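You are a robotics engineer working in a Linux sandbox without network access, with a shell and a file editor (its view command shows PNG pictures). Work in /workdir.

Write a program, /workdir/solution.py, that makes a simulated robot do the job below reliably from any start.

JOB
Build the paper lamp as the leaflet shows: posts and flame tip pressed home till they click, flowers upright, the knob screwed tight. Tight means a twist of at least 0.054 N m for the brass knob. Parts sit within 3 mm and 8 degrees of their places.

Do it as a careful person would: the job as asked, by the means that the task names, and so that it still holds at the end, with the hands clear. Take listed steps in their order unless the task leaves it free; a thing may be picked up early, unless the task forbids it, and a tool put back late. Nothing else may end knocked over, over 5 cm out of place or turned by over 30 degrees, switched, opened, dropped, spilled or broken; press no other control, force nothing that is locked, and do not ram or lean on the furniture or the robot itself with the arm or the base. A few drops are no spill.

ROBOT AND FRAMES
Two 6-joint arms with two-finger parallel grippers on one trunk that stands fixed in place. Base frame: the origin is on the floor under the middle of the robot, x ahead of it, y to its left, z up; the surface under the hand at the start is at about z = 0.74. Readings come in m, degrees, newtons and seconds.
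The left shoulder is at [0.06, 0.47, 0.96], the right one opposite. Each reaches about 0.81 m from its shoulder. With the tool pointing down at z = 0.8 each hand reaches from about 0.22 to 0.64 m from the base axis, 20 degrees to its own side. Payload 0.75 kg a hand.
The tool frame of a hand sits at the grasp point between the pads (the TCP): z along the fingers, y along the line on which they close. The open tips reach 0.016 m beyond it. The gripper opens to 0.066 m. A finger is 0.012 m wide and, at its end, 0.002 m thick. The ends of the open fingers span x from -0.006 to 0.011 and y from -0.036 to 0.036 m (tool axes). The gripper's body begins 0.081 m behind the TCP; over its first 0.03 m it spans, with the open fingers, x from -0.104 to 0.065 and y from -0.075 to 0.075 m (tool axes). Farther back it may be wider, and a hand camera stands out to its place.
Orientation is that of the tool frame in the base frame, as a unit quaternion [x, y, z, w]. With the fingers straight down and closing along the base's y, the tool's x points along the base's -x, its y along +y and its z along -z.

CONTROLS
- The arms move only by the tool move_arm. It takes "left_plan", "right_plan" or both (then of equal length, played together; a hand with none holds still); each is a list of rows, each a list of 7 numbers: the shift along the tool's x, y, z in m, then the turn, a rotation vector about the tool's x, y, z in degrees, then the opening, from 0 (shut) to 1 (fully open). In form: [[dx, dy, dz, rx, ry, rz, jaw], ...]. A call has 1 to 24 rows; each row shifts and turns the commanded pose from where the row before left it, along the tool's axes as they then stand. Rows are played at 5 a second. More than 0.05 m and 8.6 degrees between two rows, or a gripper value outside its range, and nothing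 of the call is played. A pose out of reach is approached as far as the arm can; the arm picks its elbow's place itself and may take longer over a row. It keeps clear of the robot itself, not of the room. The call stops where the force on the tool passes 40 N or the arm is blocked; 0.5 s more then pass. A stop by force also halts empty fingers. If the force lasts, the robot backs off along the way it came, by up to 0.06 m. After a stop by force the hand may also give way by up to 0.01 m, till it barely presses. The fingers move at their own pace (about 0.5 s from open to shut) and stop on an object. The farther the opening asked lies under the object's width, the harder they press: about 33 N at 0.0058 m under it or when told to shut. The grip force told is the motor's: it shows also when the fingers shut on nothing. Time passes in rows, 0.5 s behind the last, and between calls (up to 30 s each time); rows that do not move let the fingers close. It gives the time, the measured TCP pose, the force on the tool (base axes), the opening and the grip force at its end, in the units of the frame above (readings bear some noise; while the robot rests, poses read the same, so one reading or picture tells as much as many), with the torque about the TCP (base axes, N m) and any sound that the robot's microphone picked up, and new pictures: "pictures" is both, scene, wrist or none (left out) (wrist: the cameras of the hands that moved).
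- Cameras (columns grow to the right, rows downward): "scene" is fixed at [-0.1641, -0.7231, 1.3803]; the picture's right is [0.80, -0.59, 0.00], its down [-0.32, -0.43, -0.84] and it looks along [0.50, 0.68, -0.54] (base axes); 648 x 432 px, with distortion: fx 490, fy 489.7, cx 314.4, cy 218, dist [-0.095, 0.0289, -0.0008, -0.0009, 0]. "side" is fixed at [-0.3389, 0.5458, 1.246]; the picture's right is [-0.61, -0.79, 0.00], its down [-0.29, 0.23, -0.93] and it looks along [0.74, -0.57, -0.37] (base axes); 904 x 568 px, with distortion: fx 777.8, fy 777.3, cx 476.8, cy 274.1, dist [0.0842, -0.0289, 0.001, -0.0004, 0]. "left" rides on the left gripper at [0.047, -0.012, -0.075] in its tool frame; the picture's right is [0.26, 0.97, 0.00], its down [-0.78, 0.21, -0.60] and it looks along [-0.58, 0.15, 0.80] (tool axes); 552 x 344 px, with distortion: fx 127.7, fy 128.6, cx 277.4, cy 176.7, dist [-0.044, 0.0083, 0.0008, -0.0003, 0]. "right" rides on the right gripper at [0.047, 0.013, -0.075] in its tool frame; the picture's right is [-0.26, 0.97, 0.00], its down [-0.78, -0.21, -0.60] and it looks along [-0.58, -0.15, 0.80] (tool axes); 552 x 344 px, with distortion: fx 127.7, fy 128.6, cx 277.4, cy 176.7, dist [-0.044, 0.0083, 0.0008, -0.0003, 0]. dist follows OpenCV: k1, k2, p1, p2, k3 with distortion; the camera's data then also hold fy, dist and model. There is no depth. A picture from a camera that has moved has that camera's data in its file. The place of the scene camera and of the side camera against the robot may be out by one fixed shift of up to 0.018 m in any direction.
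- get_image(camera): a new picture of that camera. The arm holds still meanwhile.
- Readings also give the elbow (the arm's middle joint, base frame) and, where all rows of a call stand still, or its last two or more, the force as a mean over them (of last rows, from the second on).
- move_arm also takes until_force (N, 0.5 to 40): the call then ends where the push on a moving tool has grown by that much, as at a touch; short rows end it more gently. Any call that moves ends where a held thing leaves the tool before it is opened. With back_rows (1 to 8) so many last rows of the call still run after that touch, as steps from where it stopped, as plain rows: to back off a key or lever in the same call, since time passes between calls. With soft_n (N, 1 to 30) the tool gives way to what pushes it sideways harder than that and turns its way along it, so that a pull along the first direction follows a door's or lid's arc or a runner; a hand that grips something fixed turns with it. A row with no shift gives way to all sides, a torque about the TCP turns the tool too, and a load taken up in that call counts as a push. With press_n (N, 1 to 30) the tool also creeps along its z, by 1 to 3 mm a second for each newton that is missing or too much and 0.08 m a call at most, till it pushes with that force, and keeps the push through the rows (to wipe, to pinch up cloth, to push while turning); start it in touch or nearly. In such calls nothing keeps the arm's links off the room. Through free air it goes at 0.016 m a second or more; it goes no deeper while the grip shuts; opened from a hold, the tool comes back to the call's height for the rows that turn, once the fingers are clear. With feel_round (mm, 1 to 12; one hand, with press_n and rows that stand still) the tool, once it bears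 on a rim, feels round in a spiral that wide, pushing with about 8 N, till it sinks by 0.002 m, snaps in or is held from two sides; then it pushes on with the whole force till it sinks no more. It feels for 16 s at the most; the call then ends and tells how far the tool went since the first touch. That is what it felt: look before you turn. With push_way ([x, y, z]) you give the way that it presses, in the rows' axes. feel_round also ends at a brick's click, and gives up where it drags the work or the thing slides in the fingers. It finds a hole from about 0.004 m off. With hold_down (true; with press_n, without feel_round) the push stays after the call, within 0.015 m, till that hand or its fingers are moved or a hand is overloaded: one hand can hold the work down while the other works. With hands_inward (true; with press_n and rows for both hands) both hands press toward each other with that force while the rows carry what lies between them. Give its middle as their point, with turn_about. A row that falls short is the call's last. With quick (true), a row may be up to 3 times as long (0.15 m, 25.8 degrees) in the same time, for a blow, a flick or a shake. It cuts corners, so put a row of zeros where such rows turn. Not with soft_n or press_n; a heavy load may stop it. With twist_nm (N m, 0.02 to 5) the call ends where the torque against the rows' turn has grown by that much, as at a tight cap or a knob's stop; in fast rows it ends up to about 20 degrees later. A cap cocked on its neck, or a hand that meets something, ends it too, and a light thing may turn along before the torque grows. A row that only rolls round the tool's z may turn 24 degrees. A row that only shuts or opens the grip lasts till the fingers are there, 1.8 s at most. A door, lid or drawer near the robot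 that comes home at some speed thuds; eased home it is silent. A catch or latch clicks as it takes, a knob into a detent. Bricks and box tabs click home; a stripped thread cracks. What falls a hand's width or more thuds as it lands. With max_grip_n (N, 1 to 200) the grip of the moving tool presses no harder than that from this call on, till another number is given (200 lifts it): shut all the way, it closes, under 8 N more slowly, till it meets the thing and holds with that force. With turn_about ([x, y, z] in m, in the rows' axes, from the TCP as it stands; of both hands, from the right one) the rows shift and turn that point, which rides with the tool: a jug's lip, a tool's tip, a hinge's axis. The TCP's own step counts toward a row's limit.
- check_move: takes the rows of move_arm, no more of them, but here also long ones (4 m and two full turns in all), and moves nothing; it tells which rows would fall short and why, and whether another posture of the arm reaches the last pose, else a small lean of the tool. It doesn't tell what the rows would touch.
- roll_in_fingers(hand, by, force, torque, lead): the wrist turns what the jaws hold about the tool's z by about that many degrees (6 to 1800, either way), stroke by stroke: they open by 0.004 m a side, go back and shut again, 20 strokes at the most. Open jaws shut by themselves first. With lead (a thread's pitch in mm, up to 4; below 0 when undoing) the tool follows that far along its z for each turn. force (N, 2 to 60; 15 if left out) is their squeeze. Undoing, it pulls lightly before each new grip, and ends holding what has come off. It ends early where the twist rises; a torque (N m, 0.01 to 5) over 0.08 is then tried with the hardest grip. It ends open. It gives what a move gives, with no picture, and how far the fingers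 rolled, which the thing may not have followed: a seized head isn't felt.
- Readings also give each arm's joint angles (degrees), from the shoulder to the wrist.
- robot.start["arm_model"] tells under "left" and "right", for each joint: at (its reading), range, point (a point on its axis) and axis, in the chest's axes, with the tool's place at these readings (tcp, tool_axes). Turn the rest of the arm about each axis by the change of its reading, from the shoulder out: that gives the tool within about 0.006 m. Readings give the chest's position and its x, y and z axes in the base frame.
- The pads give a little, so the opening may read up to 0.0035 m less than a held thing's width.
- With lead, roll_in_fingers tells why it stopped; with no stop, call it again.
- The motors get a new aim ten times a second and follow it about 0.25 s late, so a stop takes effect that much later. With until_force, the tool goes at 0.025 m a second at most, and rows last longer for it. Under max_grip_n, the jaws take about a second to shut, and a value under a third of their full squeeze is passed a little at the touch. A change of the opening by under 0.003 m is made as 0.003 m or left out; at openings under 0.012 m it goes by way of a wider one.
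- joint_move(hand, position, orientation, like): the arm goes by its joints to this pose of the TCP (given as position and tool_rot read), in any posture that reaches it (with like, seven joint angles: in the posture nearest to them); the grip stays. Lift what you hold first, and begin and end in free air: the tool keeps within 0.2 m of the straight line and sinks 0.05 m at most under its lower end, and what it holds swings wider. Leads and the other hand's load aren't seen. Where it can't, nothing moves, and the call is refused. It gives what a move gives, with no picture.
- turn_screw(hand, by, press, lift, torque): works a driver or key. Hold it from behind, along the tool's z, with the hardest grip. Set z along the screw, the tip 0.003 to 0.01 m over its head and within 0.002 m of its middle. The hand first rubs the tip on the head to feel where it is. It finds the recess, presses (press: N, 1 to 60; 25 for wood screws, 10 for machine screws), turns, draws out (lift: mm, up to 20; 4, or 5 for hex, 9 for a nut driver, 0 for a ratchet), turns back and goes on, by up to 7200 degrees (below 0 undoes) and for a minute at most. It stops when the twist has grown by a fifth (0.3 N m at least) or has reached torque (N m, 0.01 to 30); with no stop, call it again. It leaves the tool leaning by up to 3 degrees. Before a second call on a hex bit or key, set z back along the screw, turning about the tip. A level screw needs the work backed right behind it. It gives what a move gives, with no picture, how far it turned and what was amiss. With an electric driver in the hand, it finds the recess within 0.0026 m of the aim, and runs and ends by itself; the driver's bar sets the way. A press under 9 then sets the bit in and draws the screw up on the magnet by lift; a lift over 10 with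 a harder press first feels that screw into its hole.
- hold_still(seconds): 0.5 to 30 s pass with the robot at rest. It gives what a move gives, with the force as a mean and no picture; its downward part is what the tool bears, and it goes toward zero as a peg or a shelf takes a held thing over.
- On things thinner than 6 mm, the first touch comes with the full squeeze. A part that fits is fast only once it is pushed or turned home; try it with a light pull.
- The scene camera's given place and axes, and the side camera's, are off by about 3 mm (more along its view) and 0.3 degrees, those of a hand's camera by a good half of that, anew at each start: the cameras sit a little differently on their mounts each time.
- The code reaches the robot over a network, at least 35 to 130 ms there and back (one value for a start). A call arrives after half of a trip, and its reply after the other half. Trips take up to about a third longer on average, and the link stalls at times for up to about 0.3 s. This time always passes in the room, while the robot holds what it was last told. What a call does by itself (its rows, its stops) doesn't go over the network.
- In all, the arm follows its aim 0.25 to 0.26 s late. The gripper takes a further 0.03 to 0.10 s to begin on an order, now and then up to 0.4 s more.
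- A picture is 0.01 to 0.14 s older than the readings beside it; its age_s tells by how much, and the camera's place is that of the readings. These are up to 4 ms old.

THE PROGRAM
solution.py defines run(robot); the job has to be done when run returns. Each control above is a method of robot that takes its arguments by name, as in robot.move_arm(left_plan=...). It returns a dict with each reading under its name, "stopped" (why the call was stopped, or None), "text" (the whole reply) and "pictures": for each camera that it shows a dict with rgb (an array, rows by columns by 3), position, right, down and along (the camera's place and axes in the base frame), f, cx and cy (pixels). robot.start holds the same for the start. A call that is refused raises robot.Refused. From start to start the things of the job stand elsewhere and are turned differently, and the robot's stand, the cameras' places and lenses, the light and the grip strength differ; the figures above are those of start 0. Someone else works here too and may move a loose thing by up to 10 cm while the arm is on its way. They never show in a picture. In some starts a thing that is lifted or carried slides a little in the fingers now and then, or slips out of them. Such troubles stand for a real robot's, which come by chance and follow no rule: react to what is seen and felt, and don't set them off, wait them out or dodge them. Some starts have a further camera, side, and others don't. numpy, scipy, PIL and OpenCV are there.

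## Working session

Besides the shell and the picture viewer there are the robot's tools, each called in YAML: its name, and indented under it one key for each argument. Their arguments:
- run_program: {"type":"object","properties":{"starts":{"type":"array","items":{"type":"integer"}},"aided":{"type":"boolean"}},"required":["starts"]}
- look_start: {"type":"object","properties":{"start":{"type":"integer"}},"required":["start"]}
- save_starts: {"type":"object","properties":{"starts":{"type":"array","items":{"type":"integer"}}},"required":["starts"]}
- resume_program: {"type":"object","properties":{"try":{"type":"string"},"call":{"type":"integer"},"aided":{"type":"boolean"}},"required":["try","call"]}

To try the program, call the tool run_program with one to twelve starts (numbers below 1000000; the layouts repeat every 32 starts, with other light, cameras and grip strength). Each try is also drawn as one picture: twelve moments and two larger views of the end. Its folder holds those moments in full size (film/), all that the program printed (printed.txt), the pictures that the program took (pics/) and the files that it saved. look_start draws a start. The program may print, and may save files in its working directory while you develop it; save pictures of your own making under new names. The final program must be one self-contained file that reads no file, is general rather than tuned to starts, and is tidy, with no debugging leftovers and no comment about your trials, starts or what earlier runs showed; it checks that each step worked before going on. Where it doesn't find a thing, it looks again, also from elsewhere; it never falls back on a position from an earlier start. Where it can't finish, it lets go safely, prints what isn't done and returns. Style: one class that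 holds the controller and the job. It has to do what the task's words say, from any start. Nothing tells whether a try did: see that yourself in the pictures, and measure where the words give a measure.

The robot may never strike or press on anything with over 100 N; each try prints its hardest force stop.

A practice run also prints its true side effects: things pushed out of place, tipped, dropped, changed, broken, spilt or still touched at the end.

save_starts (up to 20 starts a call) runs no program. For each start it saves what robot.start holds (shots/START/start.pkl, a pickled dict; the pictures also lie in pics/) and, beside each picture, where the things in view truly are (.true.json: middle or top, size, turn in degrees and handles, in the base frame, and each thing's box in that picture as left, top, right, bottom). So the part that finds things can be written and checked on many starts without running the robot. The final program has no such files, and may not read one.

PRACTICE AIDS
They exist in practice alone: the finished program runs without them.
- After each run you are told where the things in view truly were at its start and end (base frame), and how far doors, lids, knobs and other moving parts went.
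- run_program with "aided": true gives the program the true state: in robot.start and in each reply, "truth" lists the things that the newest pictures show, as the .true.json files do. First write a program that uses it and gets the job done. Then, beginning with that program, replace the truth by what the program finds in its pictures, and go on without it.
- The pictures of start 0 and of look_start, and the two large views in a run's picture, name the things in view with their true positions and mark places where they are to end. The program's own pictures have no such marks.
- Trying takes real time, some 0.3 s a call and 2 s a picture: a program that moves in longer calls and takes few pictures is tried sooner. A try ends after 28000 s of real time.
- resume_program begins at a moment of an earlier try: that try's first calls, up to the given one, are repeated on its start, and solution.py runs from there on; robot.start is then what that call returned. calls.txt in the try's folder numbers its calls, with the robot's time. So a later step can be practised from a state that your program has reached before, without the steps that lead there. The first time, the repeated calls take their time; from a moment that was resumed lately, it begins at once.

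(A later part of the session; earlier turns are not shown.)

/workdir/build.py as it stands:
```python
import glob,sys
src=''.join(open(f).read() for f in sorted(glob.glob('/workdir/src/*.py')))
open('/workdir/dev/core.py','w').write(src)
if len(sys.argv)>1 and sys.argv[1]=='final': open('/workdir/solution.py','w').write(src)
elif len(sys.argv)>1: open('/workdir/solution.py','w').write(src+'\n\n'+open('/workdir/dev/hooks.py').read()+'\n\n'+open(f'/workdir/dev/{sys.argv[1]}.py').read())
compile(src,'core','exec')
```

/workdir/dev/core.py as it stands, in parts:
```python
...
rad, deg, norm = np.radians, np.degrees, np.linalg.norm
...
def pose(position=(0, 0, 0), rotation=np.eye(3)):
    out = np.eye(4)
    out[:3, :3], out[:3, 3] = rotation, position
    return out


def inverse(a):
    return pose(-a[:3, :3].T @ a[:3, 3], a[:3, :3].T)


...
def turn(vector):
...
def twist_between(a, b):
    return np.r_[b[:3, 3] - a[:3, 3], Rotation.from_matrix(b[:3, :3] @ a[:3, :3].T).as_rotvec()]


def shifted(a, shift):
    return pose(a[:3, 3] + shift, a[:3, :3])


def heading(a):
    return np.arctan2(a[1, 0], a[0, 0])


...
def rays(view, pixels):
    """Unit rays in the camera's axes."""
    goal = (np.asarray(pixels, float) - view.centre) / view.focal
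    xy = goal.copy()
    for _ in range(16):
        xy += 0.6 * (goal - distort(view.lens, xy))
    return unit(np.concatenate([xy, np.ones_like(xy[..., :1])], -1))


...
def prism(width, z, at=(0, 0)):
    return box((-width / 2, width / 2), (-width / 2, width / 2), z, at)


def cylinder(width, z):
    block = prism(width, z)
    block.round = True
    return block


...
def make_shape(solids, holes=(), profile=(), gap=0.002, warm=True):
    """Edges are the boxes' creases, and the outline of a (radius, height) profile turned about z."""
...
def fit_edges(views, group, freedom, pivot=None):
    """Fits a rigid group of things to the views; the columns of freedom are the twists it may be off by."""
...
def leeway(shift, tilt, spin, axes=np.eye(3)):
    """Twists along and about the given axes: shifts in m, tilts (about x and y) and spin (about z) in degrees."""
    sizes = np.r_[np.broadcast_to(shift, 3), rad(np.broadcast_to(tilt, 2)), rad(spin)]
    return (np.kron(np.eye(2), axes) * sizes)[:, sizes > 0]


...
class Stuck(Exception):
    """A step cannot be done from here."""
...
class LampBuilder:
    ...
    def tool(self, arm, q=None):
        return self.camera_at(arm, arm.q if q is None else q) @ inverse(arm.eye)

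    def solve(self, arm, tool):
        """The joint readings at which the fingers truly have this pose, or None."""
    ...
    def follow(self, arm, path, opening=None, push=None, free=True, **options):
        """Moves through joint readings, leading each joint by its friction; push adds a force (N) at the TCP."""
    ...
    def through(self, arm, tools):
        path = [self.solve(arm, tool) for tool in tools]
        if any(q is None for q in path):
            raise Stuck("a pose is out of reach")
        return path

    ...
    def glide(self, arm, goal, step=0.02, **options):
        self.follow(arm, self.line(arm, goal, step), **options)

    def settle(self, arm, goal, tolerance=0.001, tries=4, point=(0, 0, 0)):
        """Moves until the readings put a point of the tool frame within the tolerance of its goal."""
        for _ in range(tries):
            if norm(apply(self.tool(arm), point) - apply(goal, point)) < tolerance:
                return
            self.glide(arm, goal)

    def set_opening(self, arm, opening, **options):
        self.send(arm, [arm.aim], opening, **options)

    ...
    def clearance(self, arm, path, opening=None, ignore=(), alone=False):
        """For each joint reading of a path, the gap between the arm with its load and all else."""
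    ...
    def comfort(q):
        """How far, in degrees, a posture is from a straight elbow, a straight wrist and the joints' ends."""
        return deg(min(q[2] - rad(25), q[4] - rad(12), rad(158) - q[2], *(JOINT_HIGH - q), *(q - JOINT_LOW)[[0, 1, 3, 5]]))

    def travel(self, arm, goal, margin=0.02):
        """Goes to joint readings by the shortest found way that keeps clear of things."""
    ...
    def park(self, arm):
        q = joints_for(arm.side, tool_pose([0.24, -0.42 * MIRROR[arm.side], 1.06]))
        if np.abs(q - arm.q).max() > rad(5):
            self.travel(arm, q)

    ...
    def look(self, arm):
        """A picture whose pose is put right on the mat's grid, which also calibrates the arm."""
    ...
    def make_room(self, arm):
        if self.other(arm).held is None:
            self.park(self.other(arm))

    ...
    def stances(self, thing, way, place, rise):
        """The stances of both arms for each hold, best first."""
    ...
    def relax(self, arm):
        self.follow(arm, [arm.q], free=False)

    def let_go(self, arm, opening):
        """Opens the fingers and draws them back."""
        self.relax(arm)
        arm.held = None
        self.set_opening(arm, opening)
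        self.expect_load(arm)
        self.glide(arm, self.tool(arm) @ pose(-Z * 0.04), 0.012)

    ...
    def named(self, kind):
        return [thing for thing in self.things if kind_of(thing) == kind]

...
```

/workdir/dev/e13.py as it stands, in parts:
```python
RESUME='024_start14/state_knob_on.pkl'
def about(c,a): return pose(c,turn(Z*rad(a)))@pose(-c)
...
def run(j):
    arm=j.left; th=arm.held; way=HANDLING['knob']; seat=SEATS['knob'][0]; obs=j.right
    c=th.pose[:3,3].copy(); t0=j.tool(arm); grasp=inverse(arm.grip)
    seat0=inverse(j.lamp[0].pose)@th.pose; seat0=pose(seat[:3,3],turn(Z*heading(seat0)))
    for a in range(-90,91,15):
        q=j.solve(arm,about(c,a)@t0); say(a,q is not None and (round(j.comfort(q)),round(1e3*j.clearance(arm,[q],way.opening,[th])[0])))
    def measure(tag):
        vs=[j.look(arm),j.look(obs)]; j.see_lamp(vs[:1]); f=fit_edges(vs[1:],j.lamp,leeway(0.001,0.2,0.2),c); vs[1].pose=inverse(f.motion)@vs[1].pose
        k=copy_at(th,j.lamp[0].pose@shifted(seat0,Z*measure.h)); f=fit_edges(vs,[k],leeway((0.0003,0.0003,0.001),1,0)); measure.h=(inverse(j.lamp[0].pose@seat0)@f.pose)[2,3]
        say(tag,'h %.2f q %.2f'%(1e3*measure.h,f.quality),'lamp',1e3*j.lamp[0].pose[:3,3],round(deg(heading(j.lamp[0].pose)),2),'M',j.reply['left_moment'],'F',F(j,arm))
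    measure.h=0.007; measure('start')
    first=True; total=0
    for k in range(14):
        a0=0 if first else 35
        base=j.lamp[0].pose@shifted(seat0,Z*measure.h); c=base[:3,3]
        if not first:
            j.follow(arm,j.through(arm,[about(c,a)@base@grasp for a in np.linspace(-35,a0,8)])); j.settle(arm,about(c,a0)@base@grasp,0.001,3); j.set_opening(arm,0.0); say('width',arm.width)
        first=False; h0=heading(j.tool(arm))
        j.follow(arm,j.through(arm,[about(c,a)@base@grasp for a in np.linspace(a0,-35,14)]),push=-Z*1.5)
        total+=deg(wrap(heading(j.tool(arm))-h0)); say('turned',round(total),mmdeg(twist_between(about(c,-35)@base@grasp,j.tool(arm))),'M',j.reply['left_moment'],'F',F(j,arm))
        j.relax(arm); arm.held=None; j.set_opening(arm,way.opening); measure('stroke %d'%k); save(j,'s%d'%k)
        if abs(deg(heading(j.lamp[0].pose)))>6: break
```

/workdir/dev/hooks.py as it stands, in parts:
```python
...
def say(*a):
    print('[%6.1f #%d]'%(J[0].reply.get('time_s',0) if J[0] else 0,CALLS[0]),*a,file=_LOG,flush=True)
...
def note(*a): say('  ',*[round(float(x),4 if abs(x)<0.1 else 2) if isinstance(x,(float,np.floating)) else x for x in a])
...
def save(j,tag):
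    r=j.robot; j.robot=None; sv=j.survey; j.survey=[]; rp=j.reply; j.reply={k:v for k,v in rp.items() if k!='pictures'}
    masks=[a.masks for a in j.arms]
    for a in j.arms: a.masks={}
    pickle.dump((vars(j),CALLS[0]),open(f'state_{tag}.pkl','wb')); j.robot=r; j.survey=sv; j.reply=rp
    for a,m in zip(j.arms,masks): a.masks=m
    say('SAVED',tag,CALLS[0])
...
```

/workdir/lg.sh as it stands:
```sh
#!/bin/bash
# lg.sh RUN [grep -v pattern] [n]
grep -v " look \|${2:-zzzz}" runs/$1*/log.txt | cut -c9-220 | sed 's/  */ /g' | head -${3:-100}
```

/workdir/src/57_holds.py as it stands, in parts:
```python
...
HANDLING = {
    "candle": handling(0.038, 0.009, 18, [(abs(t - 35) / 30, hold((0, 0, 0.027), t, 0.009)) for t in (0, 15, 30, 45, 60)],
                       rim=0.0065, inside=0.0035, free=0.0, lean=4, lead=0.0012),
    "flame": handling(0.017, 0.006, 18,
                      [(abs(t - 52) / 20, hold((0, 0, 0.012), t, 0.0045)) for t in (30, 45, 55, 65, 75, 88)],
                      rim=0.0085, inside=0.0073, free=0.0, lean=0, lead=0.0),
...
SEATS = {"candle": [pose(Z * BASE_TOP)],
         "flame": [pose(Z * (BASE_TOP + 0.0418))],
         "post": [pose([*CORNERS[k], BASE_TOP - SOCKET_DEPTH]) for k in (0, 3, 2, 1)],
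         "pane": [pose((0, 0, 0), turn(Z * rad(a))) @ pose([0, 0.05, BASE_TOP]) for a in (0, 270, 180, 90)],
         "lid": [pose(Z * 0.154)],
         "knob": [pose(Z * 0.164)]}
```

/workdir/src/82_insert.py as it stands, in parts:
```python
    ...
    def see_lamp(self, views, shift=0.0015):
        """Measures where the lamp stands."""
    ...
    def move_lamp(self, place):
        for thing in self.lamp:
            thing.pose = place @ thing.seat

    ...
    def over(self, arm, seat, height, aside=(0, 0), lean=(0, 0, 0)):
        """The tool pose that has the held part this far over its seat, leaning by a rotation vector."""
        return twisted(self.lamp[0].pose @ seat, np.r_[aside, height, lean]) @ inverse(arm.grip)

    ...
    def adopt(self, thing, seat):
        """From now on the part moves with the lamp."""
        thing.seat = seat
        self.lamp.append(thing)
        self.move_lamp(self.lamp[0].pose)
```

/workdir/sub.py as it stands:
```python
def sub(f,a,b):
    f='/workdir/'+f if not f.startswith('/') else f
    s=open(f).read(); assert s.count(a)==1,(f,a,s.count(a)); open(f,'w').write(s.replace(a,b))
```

```bash
cd /workdir && ./lg.sh 025 "  lamp\|watcher\|SAVED" 120
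```

```text
#816] -90 False
#816] -75 False
#816] -60 (23, 13)
#816] -45 (30, 13)
#816] -30 (36, 13)
#816] -15 (31, 13)
#816] 0 (25, 13)
#816] 15 (26, 13)
#816] 30 (32, 13)
#816] 45 (35, 13)
#816] 60 (29, 13)
#816] 75 (19, 1)
#816] 90 False
#818] start h 6.90 q 0.69 lamp [ 1.25 1.41 748.42] 0.56 M [-0.25, -0.07, 0.04] F [-6.4, 8.2, 4.5]
#820] turned -35 [ 0.18 -0.47 -0.01 -0.06 0.26 0.17] M [0.0, -0.14, 0.11] F [-8.8, 7.5, 1.0]
#824] stroke 0 h 6.75 q 0.74 lamp [ 1.00 1.98 748.56] 0.94 M [0.05, 0.25, -0.14] F [3.0, -2.6, -1.2]
#827] width 0.0265
#829] turned -105 [ 0.58 -0.22 0.49 -0.07 -0.10 -0.34] M [-0.07, -0.39, 0.11] F [-7.9, 5.9, -0.3]
#833] stroke 1 h 6.42 q 0.81 lamp [ 1.05 2.57 748.67] 1.06 M [0.08, 0.22, -0.12] F [8.9, -6.8, 1.1]
#837] width 0.0265
#839] turned -175 [ 0.47 -0.10 0.73 -0.14 -0.14 -0.14] M [-0.07, -0.25, 0.09] F [-8.3, 6.4, 2.0]
#843] stroke 2 h 5.96 q 0.79 lamp [ 0.82 3.01 748.58] 1.11 M [0.06, 0.23, -0.12] F [7.5, -7.2, 0.4]
#847] width 0.0265
#849] turned -246 [ 1.00 -0.04 -1.11 -0.23 -0.16 0.15] M [-0.16, -0.2, 0.12] F [-7.5, 6.9, 1.0]
#853] stroke 3 h 5.72 q 0.78 lamp [ 1.67 3.11 748.55] 1.5 M [0.19, 0.12, -0.16] F [8.3, -7.2, -0.5]
#856] width 0.0265
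#858] turned -316 [ 0.39 -0.51 -0.26 -0.05 -0.10 0.34] M [-0.17, -0.2, 0.13] F [-8.8, 6.5, 0.4]
#862] stroke 4 h 5.66 q 0.84 lamp [ 1.65 2.77 748.65] 1.49 M [-0.18, -0.13, 0.12] F [0.8, -0.9, -1.2]
#866] width 0.0262
#868] turned -386 [ 0.58 -0.11 0.52 -0.17 -0.19 -0.05] M [0.03, -0.4, 0.08] F [-8.7, 6.4, 2.0]
#872] stroke 5 h 5.52 q 0.83 lamp [ 1.73 2.94 748.79] 1.44 M [-0.1, -0.02, 0.11] F [6.2, -4.8, 0.2]
#877] width 0.0262
#879] turned -456 [ 0.04 0.24 0.61 -0.14 -0.12 0.49] M [-0.05, -0.26, 0.13] F [-7.0, 5.9, 2.3]
#883] stroke 6 h 5.13 q 0.81 lamp [ 1.43 3.26 748.62] 1.47 M [0.19, 0.14, -0.15] F [7.6, -7.2, 0.6]
#889] width 0.0262
#891] turned -526 [ 0.66 0.56 -0.52 0.00 -0.24 0.09] M [-0.13, -0.2, 0.08] F [-8.4, 6.1, 2.2]
#895] stroke 7 h 4.94 q 0.76 lamp [ 1.34 3.44 748.51] 1.41 M [-0.19, -0.12, 0.14] F [1.4, -0.4, -1.5]
#898] width 0.0265
#900] turned -597 [ 0.81 -0.59 -0.53 -0.18 -0.21 -0.17] M [0.05, -0.32, 0.09] F [-7.5, 6.9, 1.3]
#904] stroke 8 h 4.68 q 0.81 lamp [ 1.80 3.20 748.76] 1.67 M [-0.14, -0.09, 0.09] F [2.1, -2.0, -1.4]
#910] width 0.0262
#912] turned -667 [ 0.00 -0.87 2.58 -0.56 -0.32 0.20] M [-0.02, -0.21, 0.1] F [-7.8, 6.6, 4.2]
#916] stroke 9 h 4.79 q 0.75 lamp [ 1.81 3.28 748.62] 1.43 M [0.16, 0.11, -0.13] F [7.4, -6.9, 0.8]
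#920] width 0.0265
#922] turned -737 [ 0.56 -0.18 -0.19 -0.15 -0.03 0.06] M [-0.22, -0.16, 0.13] F [-8.8, 8.6, 1.6]
#926] stroke 10 h 4.42 q 0.84 lamp [ 1.63 3.24 748.91] 1.57 M [0.2, 0.1, -0.13] F [8.6, -7.2, -0.2]
#932] width 0.0265
#934] turned -807 [ 0.06 -0.85 0.78 -0.16 -0.05 0.24] M [-0.08, -0.16, 0.1] F [-7.9, 7.4, 2.2]
#938] stroke 11 h 4.21 q 0.84 lamp [ 2.17 3.38 748.77] 1.47 M [0.21, 0.13, -0.15] F [8.0, -6.7, 0.3]
#941] width 0.0265
#943] turned -877 [-0.13 -0.22 -0.86 -0.21 -0.05 -0.11] M [-0.22, -0.23, 0.16] F [-8.5, 8.3, -0.1]
#947] stroke 12 h 4.05 q 0.80 lamp [ 1.37 3.14 748.57] 1.59 M [-0.19, -0.09, 0.14] F [0.4, 1.2, -1.6]
#951] width 0.0262
#953] turned -947 [ 0.80 0.58 -0.69 -0.37 -0.07 0.23] M [0.04, -0.26, 0.12] F [-6.8, 6.1, 1.0]
#957] stroke 13 h 3.85 q 0.80 lamp [ 1.65 3.92 748.75] 1.87 M [0.14, 0.1, -0.12] F [5.1, -5.2, 0.5]
```

```bash
cd /workdir && python3 - <<'E'
s=open('dev/e13.py').read()
s=s.replace("024_start14/state_knob_on.pkl","025_start14/state_s13.pkl").replace("th=arm.held;","th=j.named('knob')[0];")
s=s.replace("    c=th.pose[:3,3].copy(); t0=j.tool(arm); grasp=inverse(arm.grip)\n    seat0=inverse(j.lamp[0].pose)@th.pose; seat0=pose(seat[:3,3],turn(Z*heading(seat0)))\n","    c=th.pose[:3,3].copy(); grasp=way.holds[2][1]; t0=about(c,35)@j.tool(arm); seat0=pose(seat[:3,3],turn(Z*(heading(t0@inverse(grasp))-heading(j.lamp[0].pose))))\n")
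s=s.replace("    for a in range(-90,91,15):\n        q=j.solve(arm,about(c,a)@t0); say(a,q is not None and (round(j.comfort(q)),round(1e3*j.clearance(arm,[q],way.opening,[th])[0])))\n","")
s=s.replace("measure.h=0.007","measure.h=0.004").replace("first=True","first=False").replace("a0=0 if first else 35","a0=58").replace("np.linspace(-35,a0,8)","np.linspace(-35 if k==0 else -56,a0,10)").replace("a0,-35,14","a0,-56,18").replace("about(c,-35)","about(c,-56)").replace("range(14)","range(16)")
open('dev/e14.py','w').write(s)
E
python3 build.py e14
```

```text
(no output)
```

resume_program:
  try: "025_start14"
  call: 957

```text
start 14: the program ran to its end; ended at 1276 s after 164 calls; force stops 0; side effects: none; picture: runs/026_start14/film.png
truly, at the start (base frame, m): battery candle middle [0.31, 0.079, 0.773], turned 41.0 degrees; paper pane middle [0.435, 0.135, 0.815], turned 0.0 degrees; paper pane middle [0.435, 0.183, 0.815], turned 0.0 degrees; paper pane middle [0.435, 0.231, 0.815], turned 0.0 degrees; paper pane middle [0.435, 0.279, 0.815], turned 0.0 degrees; lattice lid middle [0.429, -0.436, 0.758], turned 9.0 degrees; flame tip middle [0.339, 0.252, 0.757], turned -89.0 degrees; grooved post middle [0.295, -0.189, 0.766], turned -149.0 degrees; grooved post middle [0.343, -0.189, 0.766], turned -149.0 degrees; grooved post middle [0.391, -0.189, 0.766], turned -149.0 degrees; grooved post middle [0.439, -0.189, 0.766], turned -149.0 degrees; brass knob middle [0.317, 0.0, 0.759], turned 122.0 degrees; wind-up radio crank middle [0.44, 0.553, 0.839], turned to -0.0 degrees (shut 0.0, open 360.0); lamp base middle [0.42, 0.0, 0.762], turned -90.0 degrees; fifty yen coin middle [0.555, 0.348, 0.745], turned -31.0 degrees;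 fifty yen coin middle [0.561, 0.312, 0.745], turned 141.0 degrees
truly, at the end (base frame, m): battery candle middle [0.393, 0.006, 0.795], turned -32.0 degrees; paper pane middle [0.438, -0.016, 0.835], turned -116.0 degrees; paper pane middle [0.371, -0.04, 0.835], turned 154.0 degrees; paper pane middle [0.348, 0.027, 0.835], turned 64.0 degrees; paper pane middle [0.415, 0.051, 0.835], turned 154.0 degrees; lattice lid middle [0.393, 0.006, 0.912], turned -116.0 degrees; grooved post middle [0.37, 0.072, 0.834], turned -114.0 degrees; grooved post middle [0.417, -0.061, 0.834], turned -25.0 degrees; grooved post middle [0.327, -0.018, 0.834], turned -26.0 degrees; grooved post middle [0.46, 0.029, 0.834], turned -115.0 degrees; brass knob middle [0.393, 0.006, 0.924], turned -53.0 degrees; lamp base middle [0.394, 0.006, 0.762], turned 154.0 degrees; grey craft board middle [0.385, 0.0, 0.758], turned -90.0 degrees; calculator plus button middle [0.541, 0.109, 0.756], slid to -0.0 (shut 0.0, open 0.002); calculator equals button middle [0.541, 0.136, 0.756], slid to -0.0 (shut 0.0, open 0.002); calculator minus button middle [0.566, 0.109, 0.756], slid to -0.0 (shut 0.0, open 0.002)
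truly, parts that move: wind-up radio crank turns from 0 (shut) to 360 (open) degrees: -0 at the start, -0 to -0 on the way, -0 at the end; calculator plus button slides from 0 (shut) to 2 (open) mm: -0 at the start, -0 to -0 on the way, -0 at the end; calculator equals button slides from 0 (shut) to 2 (open) mm: -0 at the start, -0 to -0 on the way, -0 at the end; calculator minus button slides from 0 (shut) to 2 (open) mm: -0 at the start, -0 to -0 on the way, -0 at the end; calculator three button slides from 0 (shut) to 2 (open) mm: -0 at the start, -0 to -0 on the way, -0 at the end
```

```bash
cd /workdir && ./lg.sh 026 "   lamp\|watcher\|SAVED\|width" 120
```

```text
#959] start h 3.71 q 0.80 lamp [ 1.67 3.82 748.71] 1.86 M [0.14, 0.1, -0.12] F [5.1, -5.2, 0.5]
#966] turned -115 [ 0.09 -0.93 0.04 -0.10 0.03 -0.21] M [-0.11, -0.24, 0.08] F [-10.9, 10.0, -1.2]
#970] stroke 0 h 3.40 q 0.81 lamp [ 2.22 3.44 748.86] 1.86 M [0.12, 0.2, -0.12] F [9.7, -8.6, 0.8]
#975] turned -229 [-0.64 -1.00 0.19 -0.36 -0.00 0.45] M [-0.1, -0.09, 0.14] F [-11.2, 9.9, -0.4]
#979] stroke 1 h 3.07 q 0.79 lamp [ 2.50 3.10 748.54] 1.96 M [-0.01, 0.07, -0.04] F [0.0, 0.5, -1.9]
#987] turned -343 [-0.35 -0.44 0.75 -0.21 -0.18 -0.02] M [-0.1, -0.22, 0.14] F [-10.8, 7.3, -0.1]
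#991] stroke 2 h 2.80 q 0.76 lamp [ 2.72 3.05 748.76] 1.88 M [0.13, 0.18, -0.1] F [10.1, -9.1, 1.3]
#998] turned -457 [-0.68 -0.52 0.37 -0.44 0.10 -0.19] M [0.06, -0.31, 0.14] F [-11.5, 8.8, 1.3]
#1002] stroke 3 h 2.54 q 0.80 lamp [ 2.42 3.03 748.79] 2.01 M [0.06, 0.09, -0.07] F [8.7, -7.4, -0.5]
#1007] turned -571 [-0.58 -0.51 0.21 -0.11 -0.22 0.32] M [-0.05, -0.17, 0.08] F [-10.5, 8.8, 1.0]
#1011] stroke 4 h 2.30 q 0.79 lamp [ 2.48 3.23 748.88] 1.72 M [-0.07, -0.05, 0.04] F [4.9, -4.9, -1.3]
#1016] turned -685 [-0.56 -0.55 0.18 -0.19 -0.08 0.35] M [-0.02, -0.2, 0.09] F [-10.9, 8.8, 0.6]
#1020] stroke 5 h 1.95 q 0.77 lamp [ 2.62 3.25 748.74] 1.55 M [0.06, 0.19, -0.16] F [9.7, -8.2, -0.2]
#1027] turned -799 [-1.36 -0.05 -0.15 -0.14 -0.05 0.50] M [-0.03, -0.21, 0.1] F [-10.1, 8.1, 0.5]
#1031] stroke 6 h 1.51 q 0.78 lamp [ 2.07 3.32 748.74] 1.72 M [0.12, 0.19, -0.15] F [10.6, -8.9, 1.6]
#1036] turned -914 [-0.66 -0.45 0.40 -0.43 0.11 -0.05] M [0.04, -0.23, 0.07] F [-11.1, 8.0, 0.3]
#1040] stroke 7 h 1.21 q 0.80 lamp [ 2.41 3.42 748.61] 1.83 M [0.13, 0.17, -0.12] F [10.1, -8.5, 1.1]
#1045] turned -1028 [-0.67 -0.30 0.03 -0.19 -0.05 -0.11] M [-0.08, -0.35, 0.08] F [-10.3, 8.3, -0.4]
#1049] stroke 8 h 0.93 q 0.74 lamp [ 2.07 3.96 748.83] 2.18 M [0.15, 0.18, -0.13] F [10.6, -9.0, 0.5]
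#1054] turned -1143 [-1.09 -0.47 0.57 -0.14 -0.09 -0.09] M [-0.14, -0.26, 0.14] F [-10.4, 6.9, 0.2]
#1058] stroke 9 h 0.66 q 0.81 lamp [ 2.19 3.06 748.79] 1.97 M [0.07, 0.1, -0.05] F [7.5, -7.1, 0.2]
#1063] turned -1255 [ 0.38 -0.26 0.81 0.01 1.14 1.50] M [-0.1, -0.17, 0.38] F [-10.5, 8.3, 0.3]
#1067] stroke 10 h 0.45 q 0.81 lamp [ 2.33 3.25 748.71] 1.15 M [0.09, 0.13, -0.14] F [8.8, -7.6, 0.7]
#1072] turned -1367 [-3.54 -2.51 -0.02 0.10 1.28 1.43] M [-0.02, -0.07, 0.44] F [-7.5, 3.7, -0.2]
#1076] stroke 11 h 0.31 q 0.78 lamp [ 0.45 3.82 748.87] -0.9 M [0.03, 0.04, -0.06] F [7.4, -7.4, 0.3]
#1084] turned -1481 [-12.27 -9.60 0.63 0.01 1.10 -0.35] M [-0.14, -0.22, 0.38] F [-13.4, 8.3, -0.4]
#1088] stroke 12 h -1.07 q 0.34 lamp [ -4.49 4.08 748.00] -1.2 M [0.04, 0.09, -0.01] F [8.9, -7.4, -0.1]
#1093] turned -1591 [-2.27 -0.67 -1.29 0.62 1.64 2.42] M [0.02, -0.15, 0.63] F [-11.4, 8.4, -0.2]
#1097] stroke 13 h -3.86 q 0.47 lamp [ -3.16 3.84 748.29] -0.57 M [-0.02, 0.09, 0.02] F [0.7, 0.8, -1.9]
#1105] turned -1705 [-10.72 -5.97 -0.09 0.19 1.05 -0.25] M [0.06, -0.26, 0.25] F [-14.6, 10.6, -0.1]
#1109] stroke 14 h -4.77 q 0.47 lamp [ -1.93 4.41 747.90] -0.51 M [0.2, 0.08, -0.12] F [10.9, -9.2, 0.1]
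#1117] turned -1821 [-29.28 -20.63 1.80 -0.59 1.03 -1.80] M [0.03, -0.16, 0.31] F [-14.1, 7.4, 1.9]
#1121] stroke 15 h -5.86 q 0.47 lamp [ -4.69 4.72 748.26] -1.55 M [0.22, 0.07, -0.15] F [3.7, -4.2, 0.1]
```

```bash
cd /workdir
python3 - <<'E'
from sub import sub
s=open('src/57_holds.py').read()
import re
s=re.sub(r'DRAGGING = .*\n','',s)
s+='''PITCH, TIGHT, SCREWING_GRIP = 0.001, 0.054, 14.0
FINISHED = make_shape([prism(0.132, (0, 0.165)), cylinder(0.006, (0, 0.174))])
'''
open('src/57_holds.py','w').write(s)
s=open('src/82_insert.py').read()
s+='''
    # Screwing the knob on.

    def sweep(self, arm, knob, place, grasp):
        """The turns about the knob's axis, clockwise in order, through which an arm can carry a hold on it."""
        turns = [np.eye(4)]
        for sign in (1, -1):
            last = self.solve(arm, place @ grasp)
            for angle in range(10, 81, 10):
                each = pose((0, 0, 0), turn(Z * sign * rad(angle)))
                q = self.solve(arm, place @ each @ grasp)
                if (q is None or last is None or self.comfort(q) < 8 or np.abs(q - last).max() > rad(35)
                        or self.clearance(arm, [q], HANDLING["knob"].opening, [knob], alone=True)[0] < 0.002):
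                    break
                turns, last = [each, *turns] if sign > 0 else [*turns, each], q
        return turns

    def stroke(self, arm, tools, axis):
        """Turns the gripped knob through these tool poses, pressing lightly; gives the twist read at the end."""
        self.follow(arm, self.through(arm, tools), push=-Z * 1.5)
        lever = self.tool(arm)[:3, 3] - axis
        return (self.reply[arm.side + "_moment"] + np.cross(lever, self.reply[arm.side + "_contact_force"]))[2]

    def start_thread(self, arm):
        place, grasp = arm.held.pose, inverse(arm.grip)
        tools = [place @ each @ grasp for each in self.sweep(arm, arm.held, place, grasp) if heading(each) <= 0]
        self.stroke(arm, tools, place[:3, 3])

    def see_knob(self, arm, knob):
        """Measures the lamp, and how far the knob still stands over the lid."""
        view = self.look(arm)
        self.see_lamp([view])
        fit = fit_edges([view], [knob], leeway((0.0002, 0.0002, 0.0007), 0, 0))
        if fit.quality > 0.45:
            knob.seat = shifted(knob.seat, Z * (fit.pose[2, 3] - knob.pose[2, 3]))
            self.move_lamp(self.lamp[0].pose)
        note("knob", fit.quality, 1e3 * (knob.seat[2, 3] - SEATS["knob"][0][2, 3]))
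        return knob.seat[2, 3] - SEATS["knob"][0][2, 3]

    def tighten(self, knob):
        """Screws the knob down stroke by stroke; the grip is so light that it slips before the lamp turns along."""
        way = HANDLING["knob"]
        choices = [(stance, self.sweep(stance.arm, knob, knob.pose @ stance.spin, stance.grasp))
                   for stance in self.stances(knob, way, knob.pose, 0.01)]
        if not choices:
            raise Stuck("the knob is out of reach")
        stance, turns = min(choices, key=lambda each: each[0].cost + 20 / len(each[1]))
        arm, twists, step = stance.arm, [], PITCH * (len(turns) - 1) / 36
        self.make_room(arm)
        self.set_opening(arm, way.opening)
        self.travel(arm, stance.path[2])
        self.see_knob(arm, knob)
        self.glide(arm, knob.pose @ stance.spin @ stance.grasp, 0.008)
        done = len(turns) - sum(heading(each) < 0 for each in turns)
        for _ in range(int(0.011 / max(step, 1e-4))):
            gap = self.see_knob(arm, knob)
            tools = [knob.pose @ stance.spin @ each @ stance.grasp for each in turns]
            self.follow(arm, self.through(arm, tools[:done][::-1]))
            self.settle(arm, tools[0], 0.0012, 3)
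            self.set_opening(arm, 0.0, max_grip_n=SCREWING_GRIP)
            if abs(arm.width - way.width) > 0.004:
                raise Stuck("the fingers did not get hold of the knob")
            twists.append(self.stroke(arm, tools, knob.pose[:3, 3]))
            note("stroke", len(turns), twists[-1], arm.squeeze, arm.width, deg(twist_between(tools[-1], self.tool(arm))[5]))
            self.relax(arm)
            self.set_opening(arm, way.opening, max_grip_n=200)
            knob.seat, done = shifted(knob.seat, -Z * min(step, max(gap, 0))), len(turns)
            if len(twists) > 5 and gap < 0.0015 and min(twists[-2:]) > np.median(twists[:-2]) + 1.5 * TIGHT:
                return self.let_go(arm, way.opening)
        raise Stuck("the knob does not get tight")
'''
open('src/82_insert.py','w').write(s)
E
cat > dev/e15.py <<'E'
RESUME='024_start14/state_knob_on.pkl'
@guarded
def run(j):
    arm=j.left; th=arm.held; seat=SEATS['knob'][0]; way=HANDLING['knob']
    j.park(j.right); j.start_thread(arm); j.let_go(arm,way.opening); j.adopt(th,shifted(seat,Z*0.007))
    j.tighten(th); j.see_knob(arm,th); save(j,'done')
E
python3 build.py e15
```

```text
(no output)
```

resume_program:
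  try: "024_start14"
  call: 816

```text
start 14: the program ran to its end; ended at 1242 s after 246 calls; force stops 0; side effects: none; picture: runs/027_start14/film.png
truly, at the start (base frame, m): battery candle middle [0.31, 0.079, 0.773], turned 41.0 degrees; paper pane middle [0.435, 0.135, 0.815], turned 0.0 degrees; paper pane middle [0.435, 0.183, 0.815], turned 0.0 degrees; paper pane middle [0.435, 0.231, 0.815], turned 0.0 degrees; paper pane middle [0.435, 0.279, 0.815], turned 0.0 degrees; lattice lid middle [0.429, -0.436, 0.758], turned 9.0 degrees; flame tip middle [0.339, 0.252, 0.757], turned -89.0 degrees; grooved post middle [0.295, -0.189, 0.766], turned -149.0 degrees; grooved post middle [0.343, -0.189, 0.766], turned -149.0 degrees; grooved post middle [0.391, -0.189, 0.766], turned -149.0 degrees; grooved post middle [0.439, -0.189, 0.766], turned -149.0 degrees; brass knob middle [0.317, 0.0, 0.759], turned 122.0 degrees; wind-up radio crank middle [0.44, 0.553, 0.839], turned to -0.0 degrees (shut 0.0, open 360.0); lamp base middle [0.42, 0.0, 0.762], turned -90.0 degrees; fifty yen coin middle [0.555, 0.348, 0.745], turned -31.0 degrees; fifty yen coin middle [0.561, 0.312, 0.745], turned 141.0 degrees
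truly, at the end (base frame, m): battery candle middle [0.421, 0.002, 0.795], turned 83.0 degrees; paper pane middle [0.42, 0.053, 0.835], turned 0.0 degrees; paper pane middle [0.471, 0.003, 0.835], turned -90.0 degrees; paper pane middle [0.421, -0.048, 0.835], turned -180.0 degrees; paper pane middle [0.37, 0.002, 0.835], turned -90.0 degrees; lattice lid middle [0.42, 0.002, 0.912], turned -1.0 degrees; flame tip middle [0.421, 0.002, 0.829], turned -154.0 degrees; grooved post middle [0.37, -0.048, 0.834], turned 2.0 degrees; grooved post middle [0.47, 0.053, 0.834], turned 91.0 degrees; grooved post middle [0.47, -0.047, 0.834], turned 90.0 degrees; grooved post middle [0.37, 0.052, 0.834], turned 1.0 degrees; brass knob middle [0.42, 0.002, 0.924], turned 62.0 degrees; lamp base middle [0.42, 0.002, 0.762], turned -90.0 degrees; grey craft board middle [0.385, 0.0, 0.758], turned -90.0 degrees; calculator plus button middle [0.541, 0.109, 0.756], slid to -0.0 (shut 0.0, open 0.002); calculator equals button middle [0.541, 0.136, 0.756], slid to -0.0 (shut 0.0, open 0.002)
truly, parts that move: wind-up radio crank turns from 0 (shut) to 360 (open) degrees: -0 at the start, -0 to -0 on the way, -0 at the end; calculator plus button slides from 0 (shut) to 2 (open) mm: -0 at the start, -0 to -0 on the way, -0 at the end; calculator equals button slides from 0 (shut) to 2 (open) mm: -0 at the start, -0 to -0 on the way, -0 at the end; calculator minus button slides from 0 (shut) to 2 (open) mm: -0 at the start, -0 to -0 on the way, -0 at the end
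```

```bash
cd /workdir && ./lg.sh 027 "SAVED" 200 | awk '/lamp/{l=$0;next}/knob /{k=$3" "$4;next}{split(l,a,"]"); print $0,"| knob",k,"|",substr(a[2],1,45),substr(a[3],1,6)}' | cut -c1-150
```

```text
#836] stroke 14 0.0849 11.9 0.0267 -0.0673 | knob 0.83 6.84 |  lamp 0.82 963 [ 0.99 1.27 748.50  0.77 
#850] stroke 14 -0.0736 14.7 0.0267 -0.46 | knob 0.82 6.18 |  lamp 0.84 1090 [ 1.13 1.62 748.58  0.040
#862] stroke 14 0.035 14.4 0.0267 -0.2 | knob 0.84 5.66 |  lamp 0.85 1148 [ 1.28 1.49 748.62  0.4 [
#875] stroke 14 0.0774 15.1 0.0265 -0.0528 | knob 0.81 5.37 |  lamp 0.86 1131 [ 1.22 1.31 748.74  0.46 
#890] stroke 14 0.12 12.0 0.0267 -0.0019 | knob 0.86 4.96 |  lamp 0.87 1148 [ 0.70 1.90 747.79  0.47 
#903] stroke 14 0.1 12.0 0.0267 0.06 | knob 0.81 4.6 |  lamp 0.87 1125 [ 1.02 1.75 748.28  0.29 
#915] stroke 14 0.0821 14.4 0.0267 -0.21 | knob 0.83 4.37 |  lamp 0.86 1161 [ 1.70 1.32 749.55  0.78 
#930] stroke 14 0.13 14.5 0.0267 0.26 | knob 0.86 3.9 |  lamp 0.88 1151 [ 0.58 1.46 747.58  0.7 [
#944] stroke 14 0.065 12.0 0.0267 -0.0162 | knob 0.83 3.47 |  lamp 0.87 1103 [ 0.75 1.92 747.48  0.65 
#956] stroke 14 0.12 12.3 0.0267 0.36 | knob 0.83 3.07 |  lamp 0.84 1112 [ 0.23 1.90 747.50  0.65 
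#968] stroke 14 0.0734 12.1 0.0267 0.0581 | knob 0.79 2.68 |  lamp 0.83 1077 [ 0.19 2.00 747.46  0.54 
#983] stroke 14 0.086 14.7 0.0267 -0.0926 | knob 0.81 2.38 |  lamp 0.83 1102 [ 0.10 2.19 747.71  0.58 
#996] stroke 14 -0.0291 14.4 0.0265 -0.0778 | knob 0.83 2.01 |  lamp 0.84 1166 [ 0.07 1.93 747.76  0.44 
#1008] stroke 14 0.0617 15.0 0.0267 0.0789 | knob 0.84 1.71 |  lamp 0.83 1113 [ 0.34 2.11 748.43  0.51 
#1020] stroke 14 0.1 12.2 0.0267 0.28 | knob 0.84 1.47 |  lamp 0.82 1057 [ 0.02 2.30 748.32  0.54 
#1032] stroke 14 0.15 12.2 0.0267 0.22 | knob 0.83 1.08 |  lamp 0.84 1090 [ 0.09 2.43 748.33  0.45 
#1044] stroke 14 0.32 15.0 0.0267 1.26 | knob 0.8 0.6 |  lamp 0.85 1163 [ -0.18 2.36 747.59  0.59 
#1056] stroke 14 0.32 12.6 0.0267 1.3 | knob 0.83 0.46 |  lamp 0.85 1139 [ -0.57 2.60 747.61  0.33 
```

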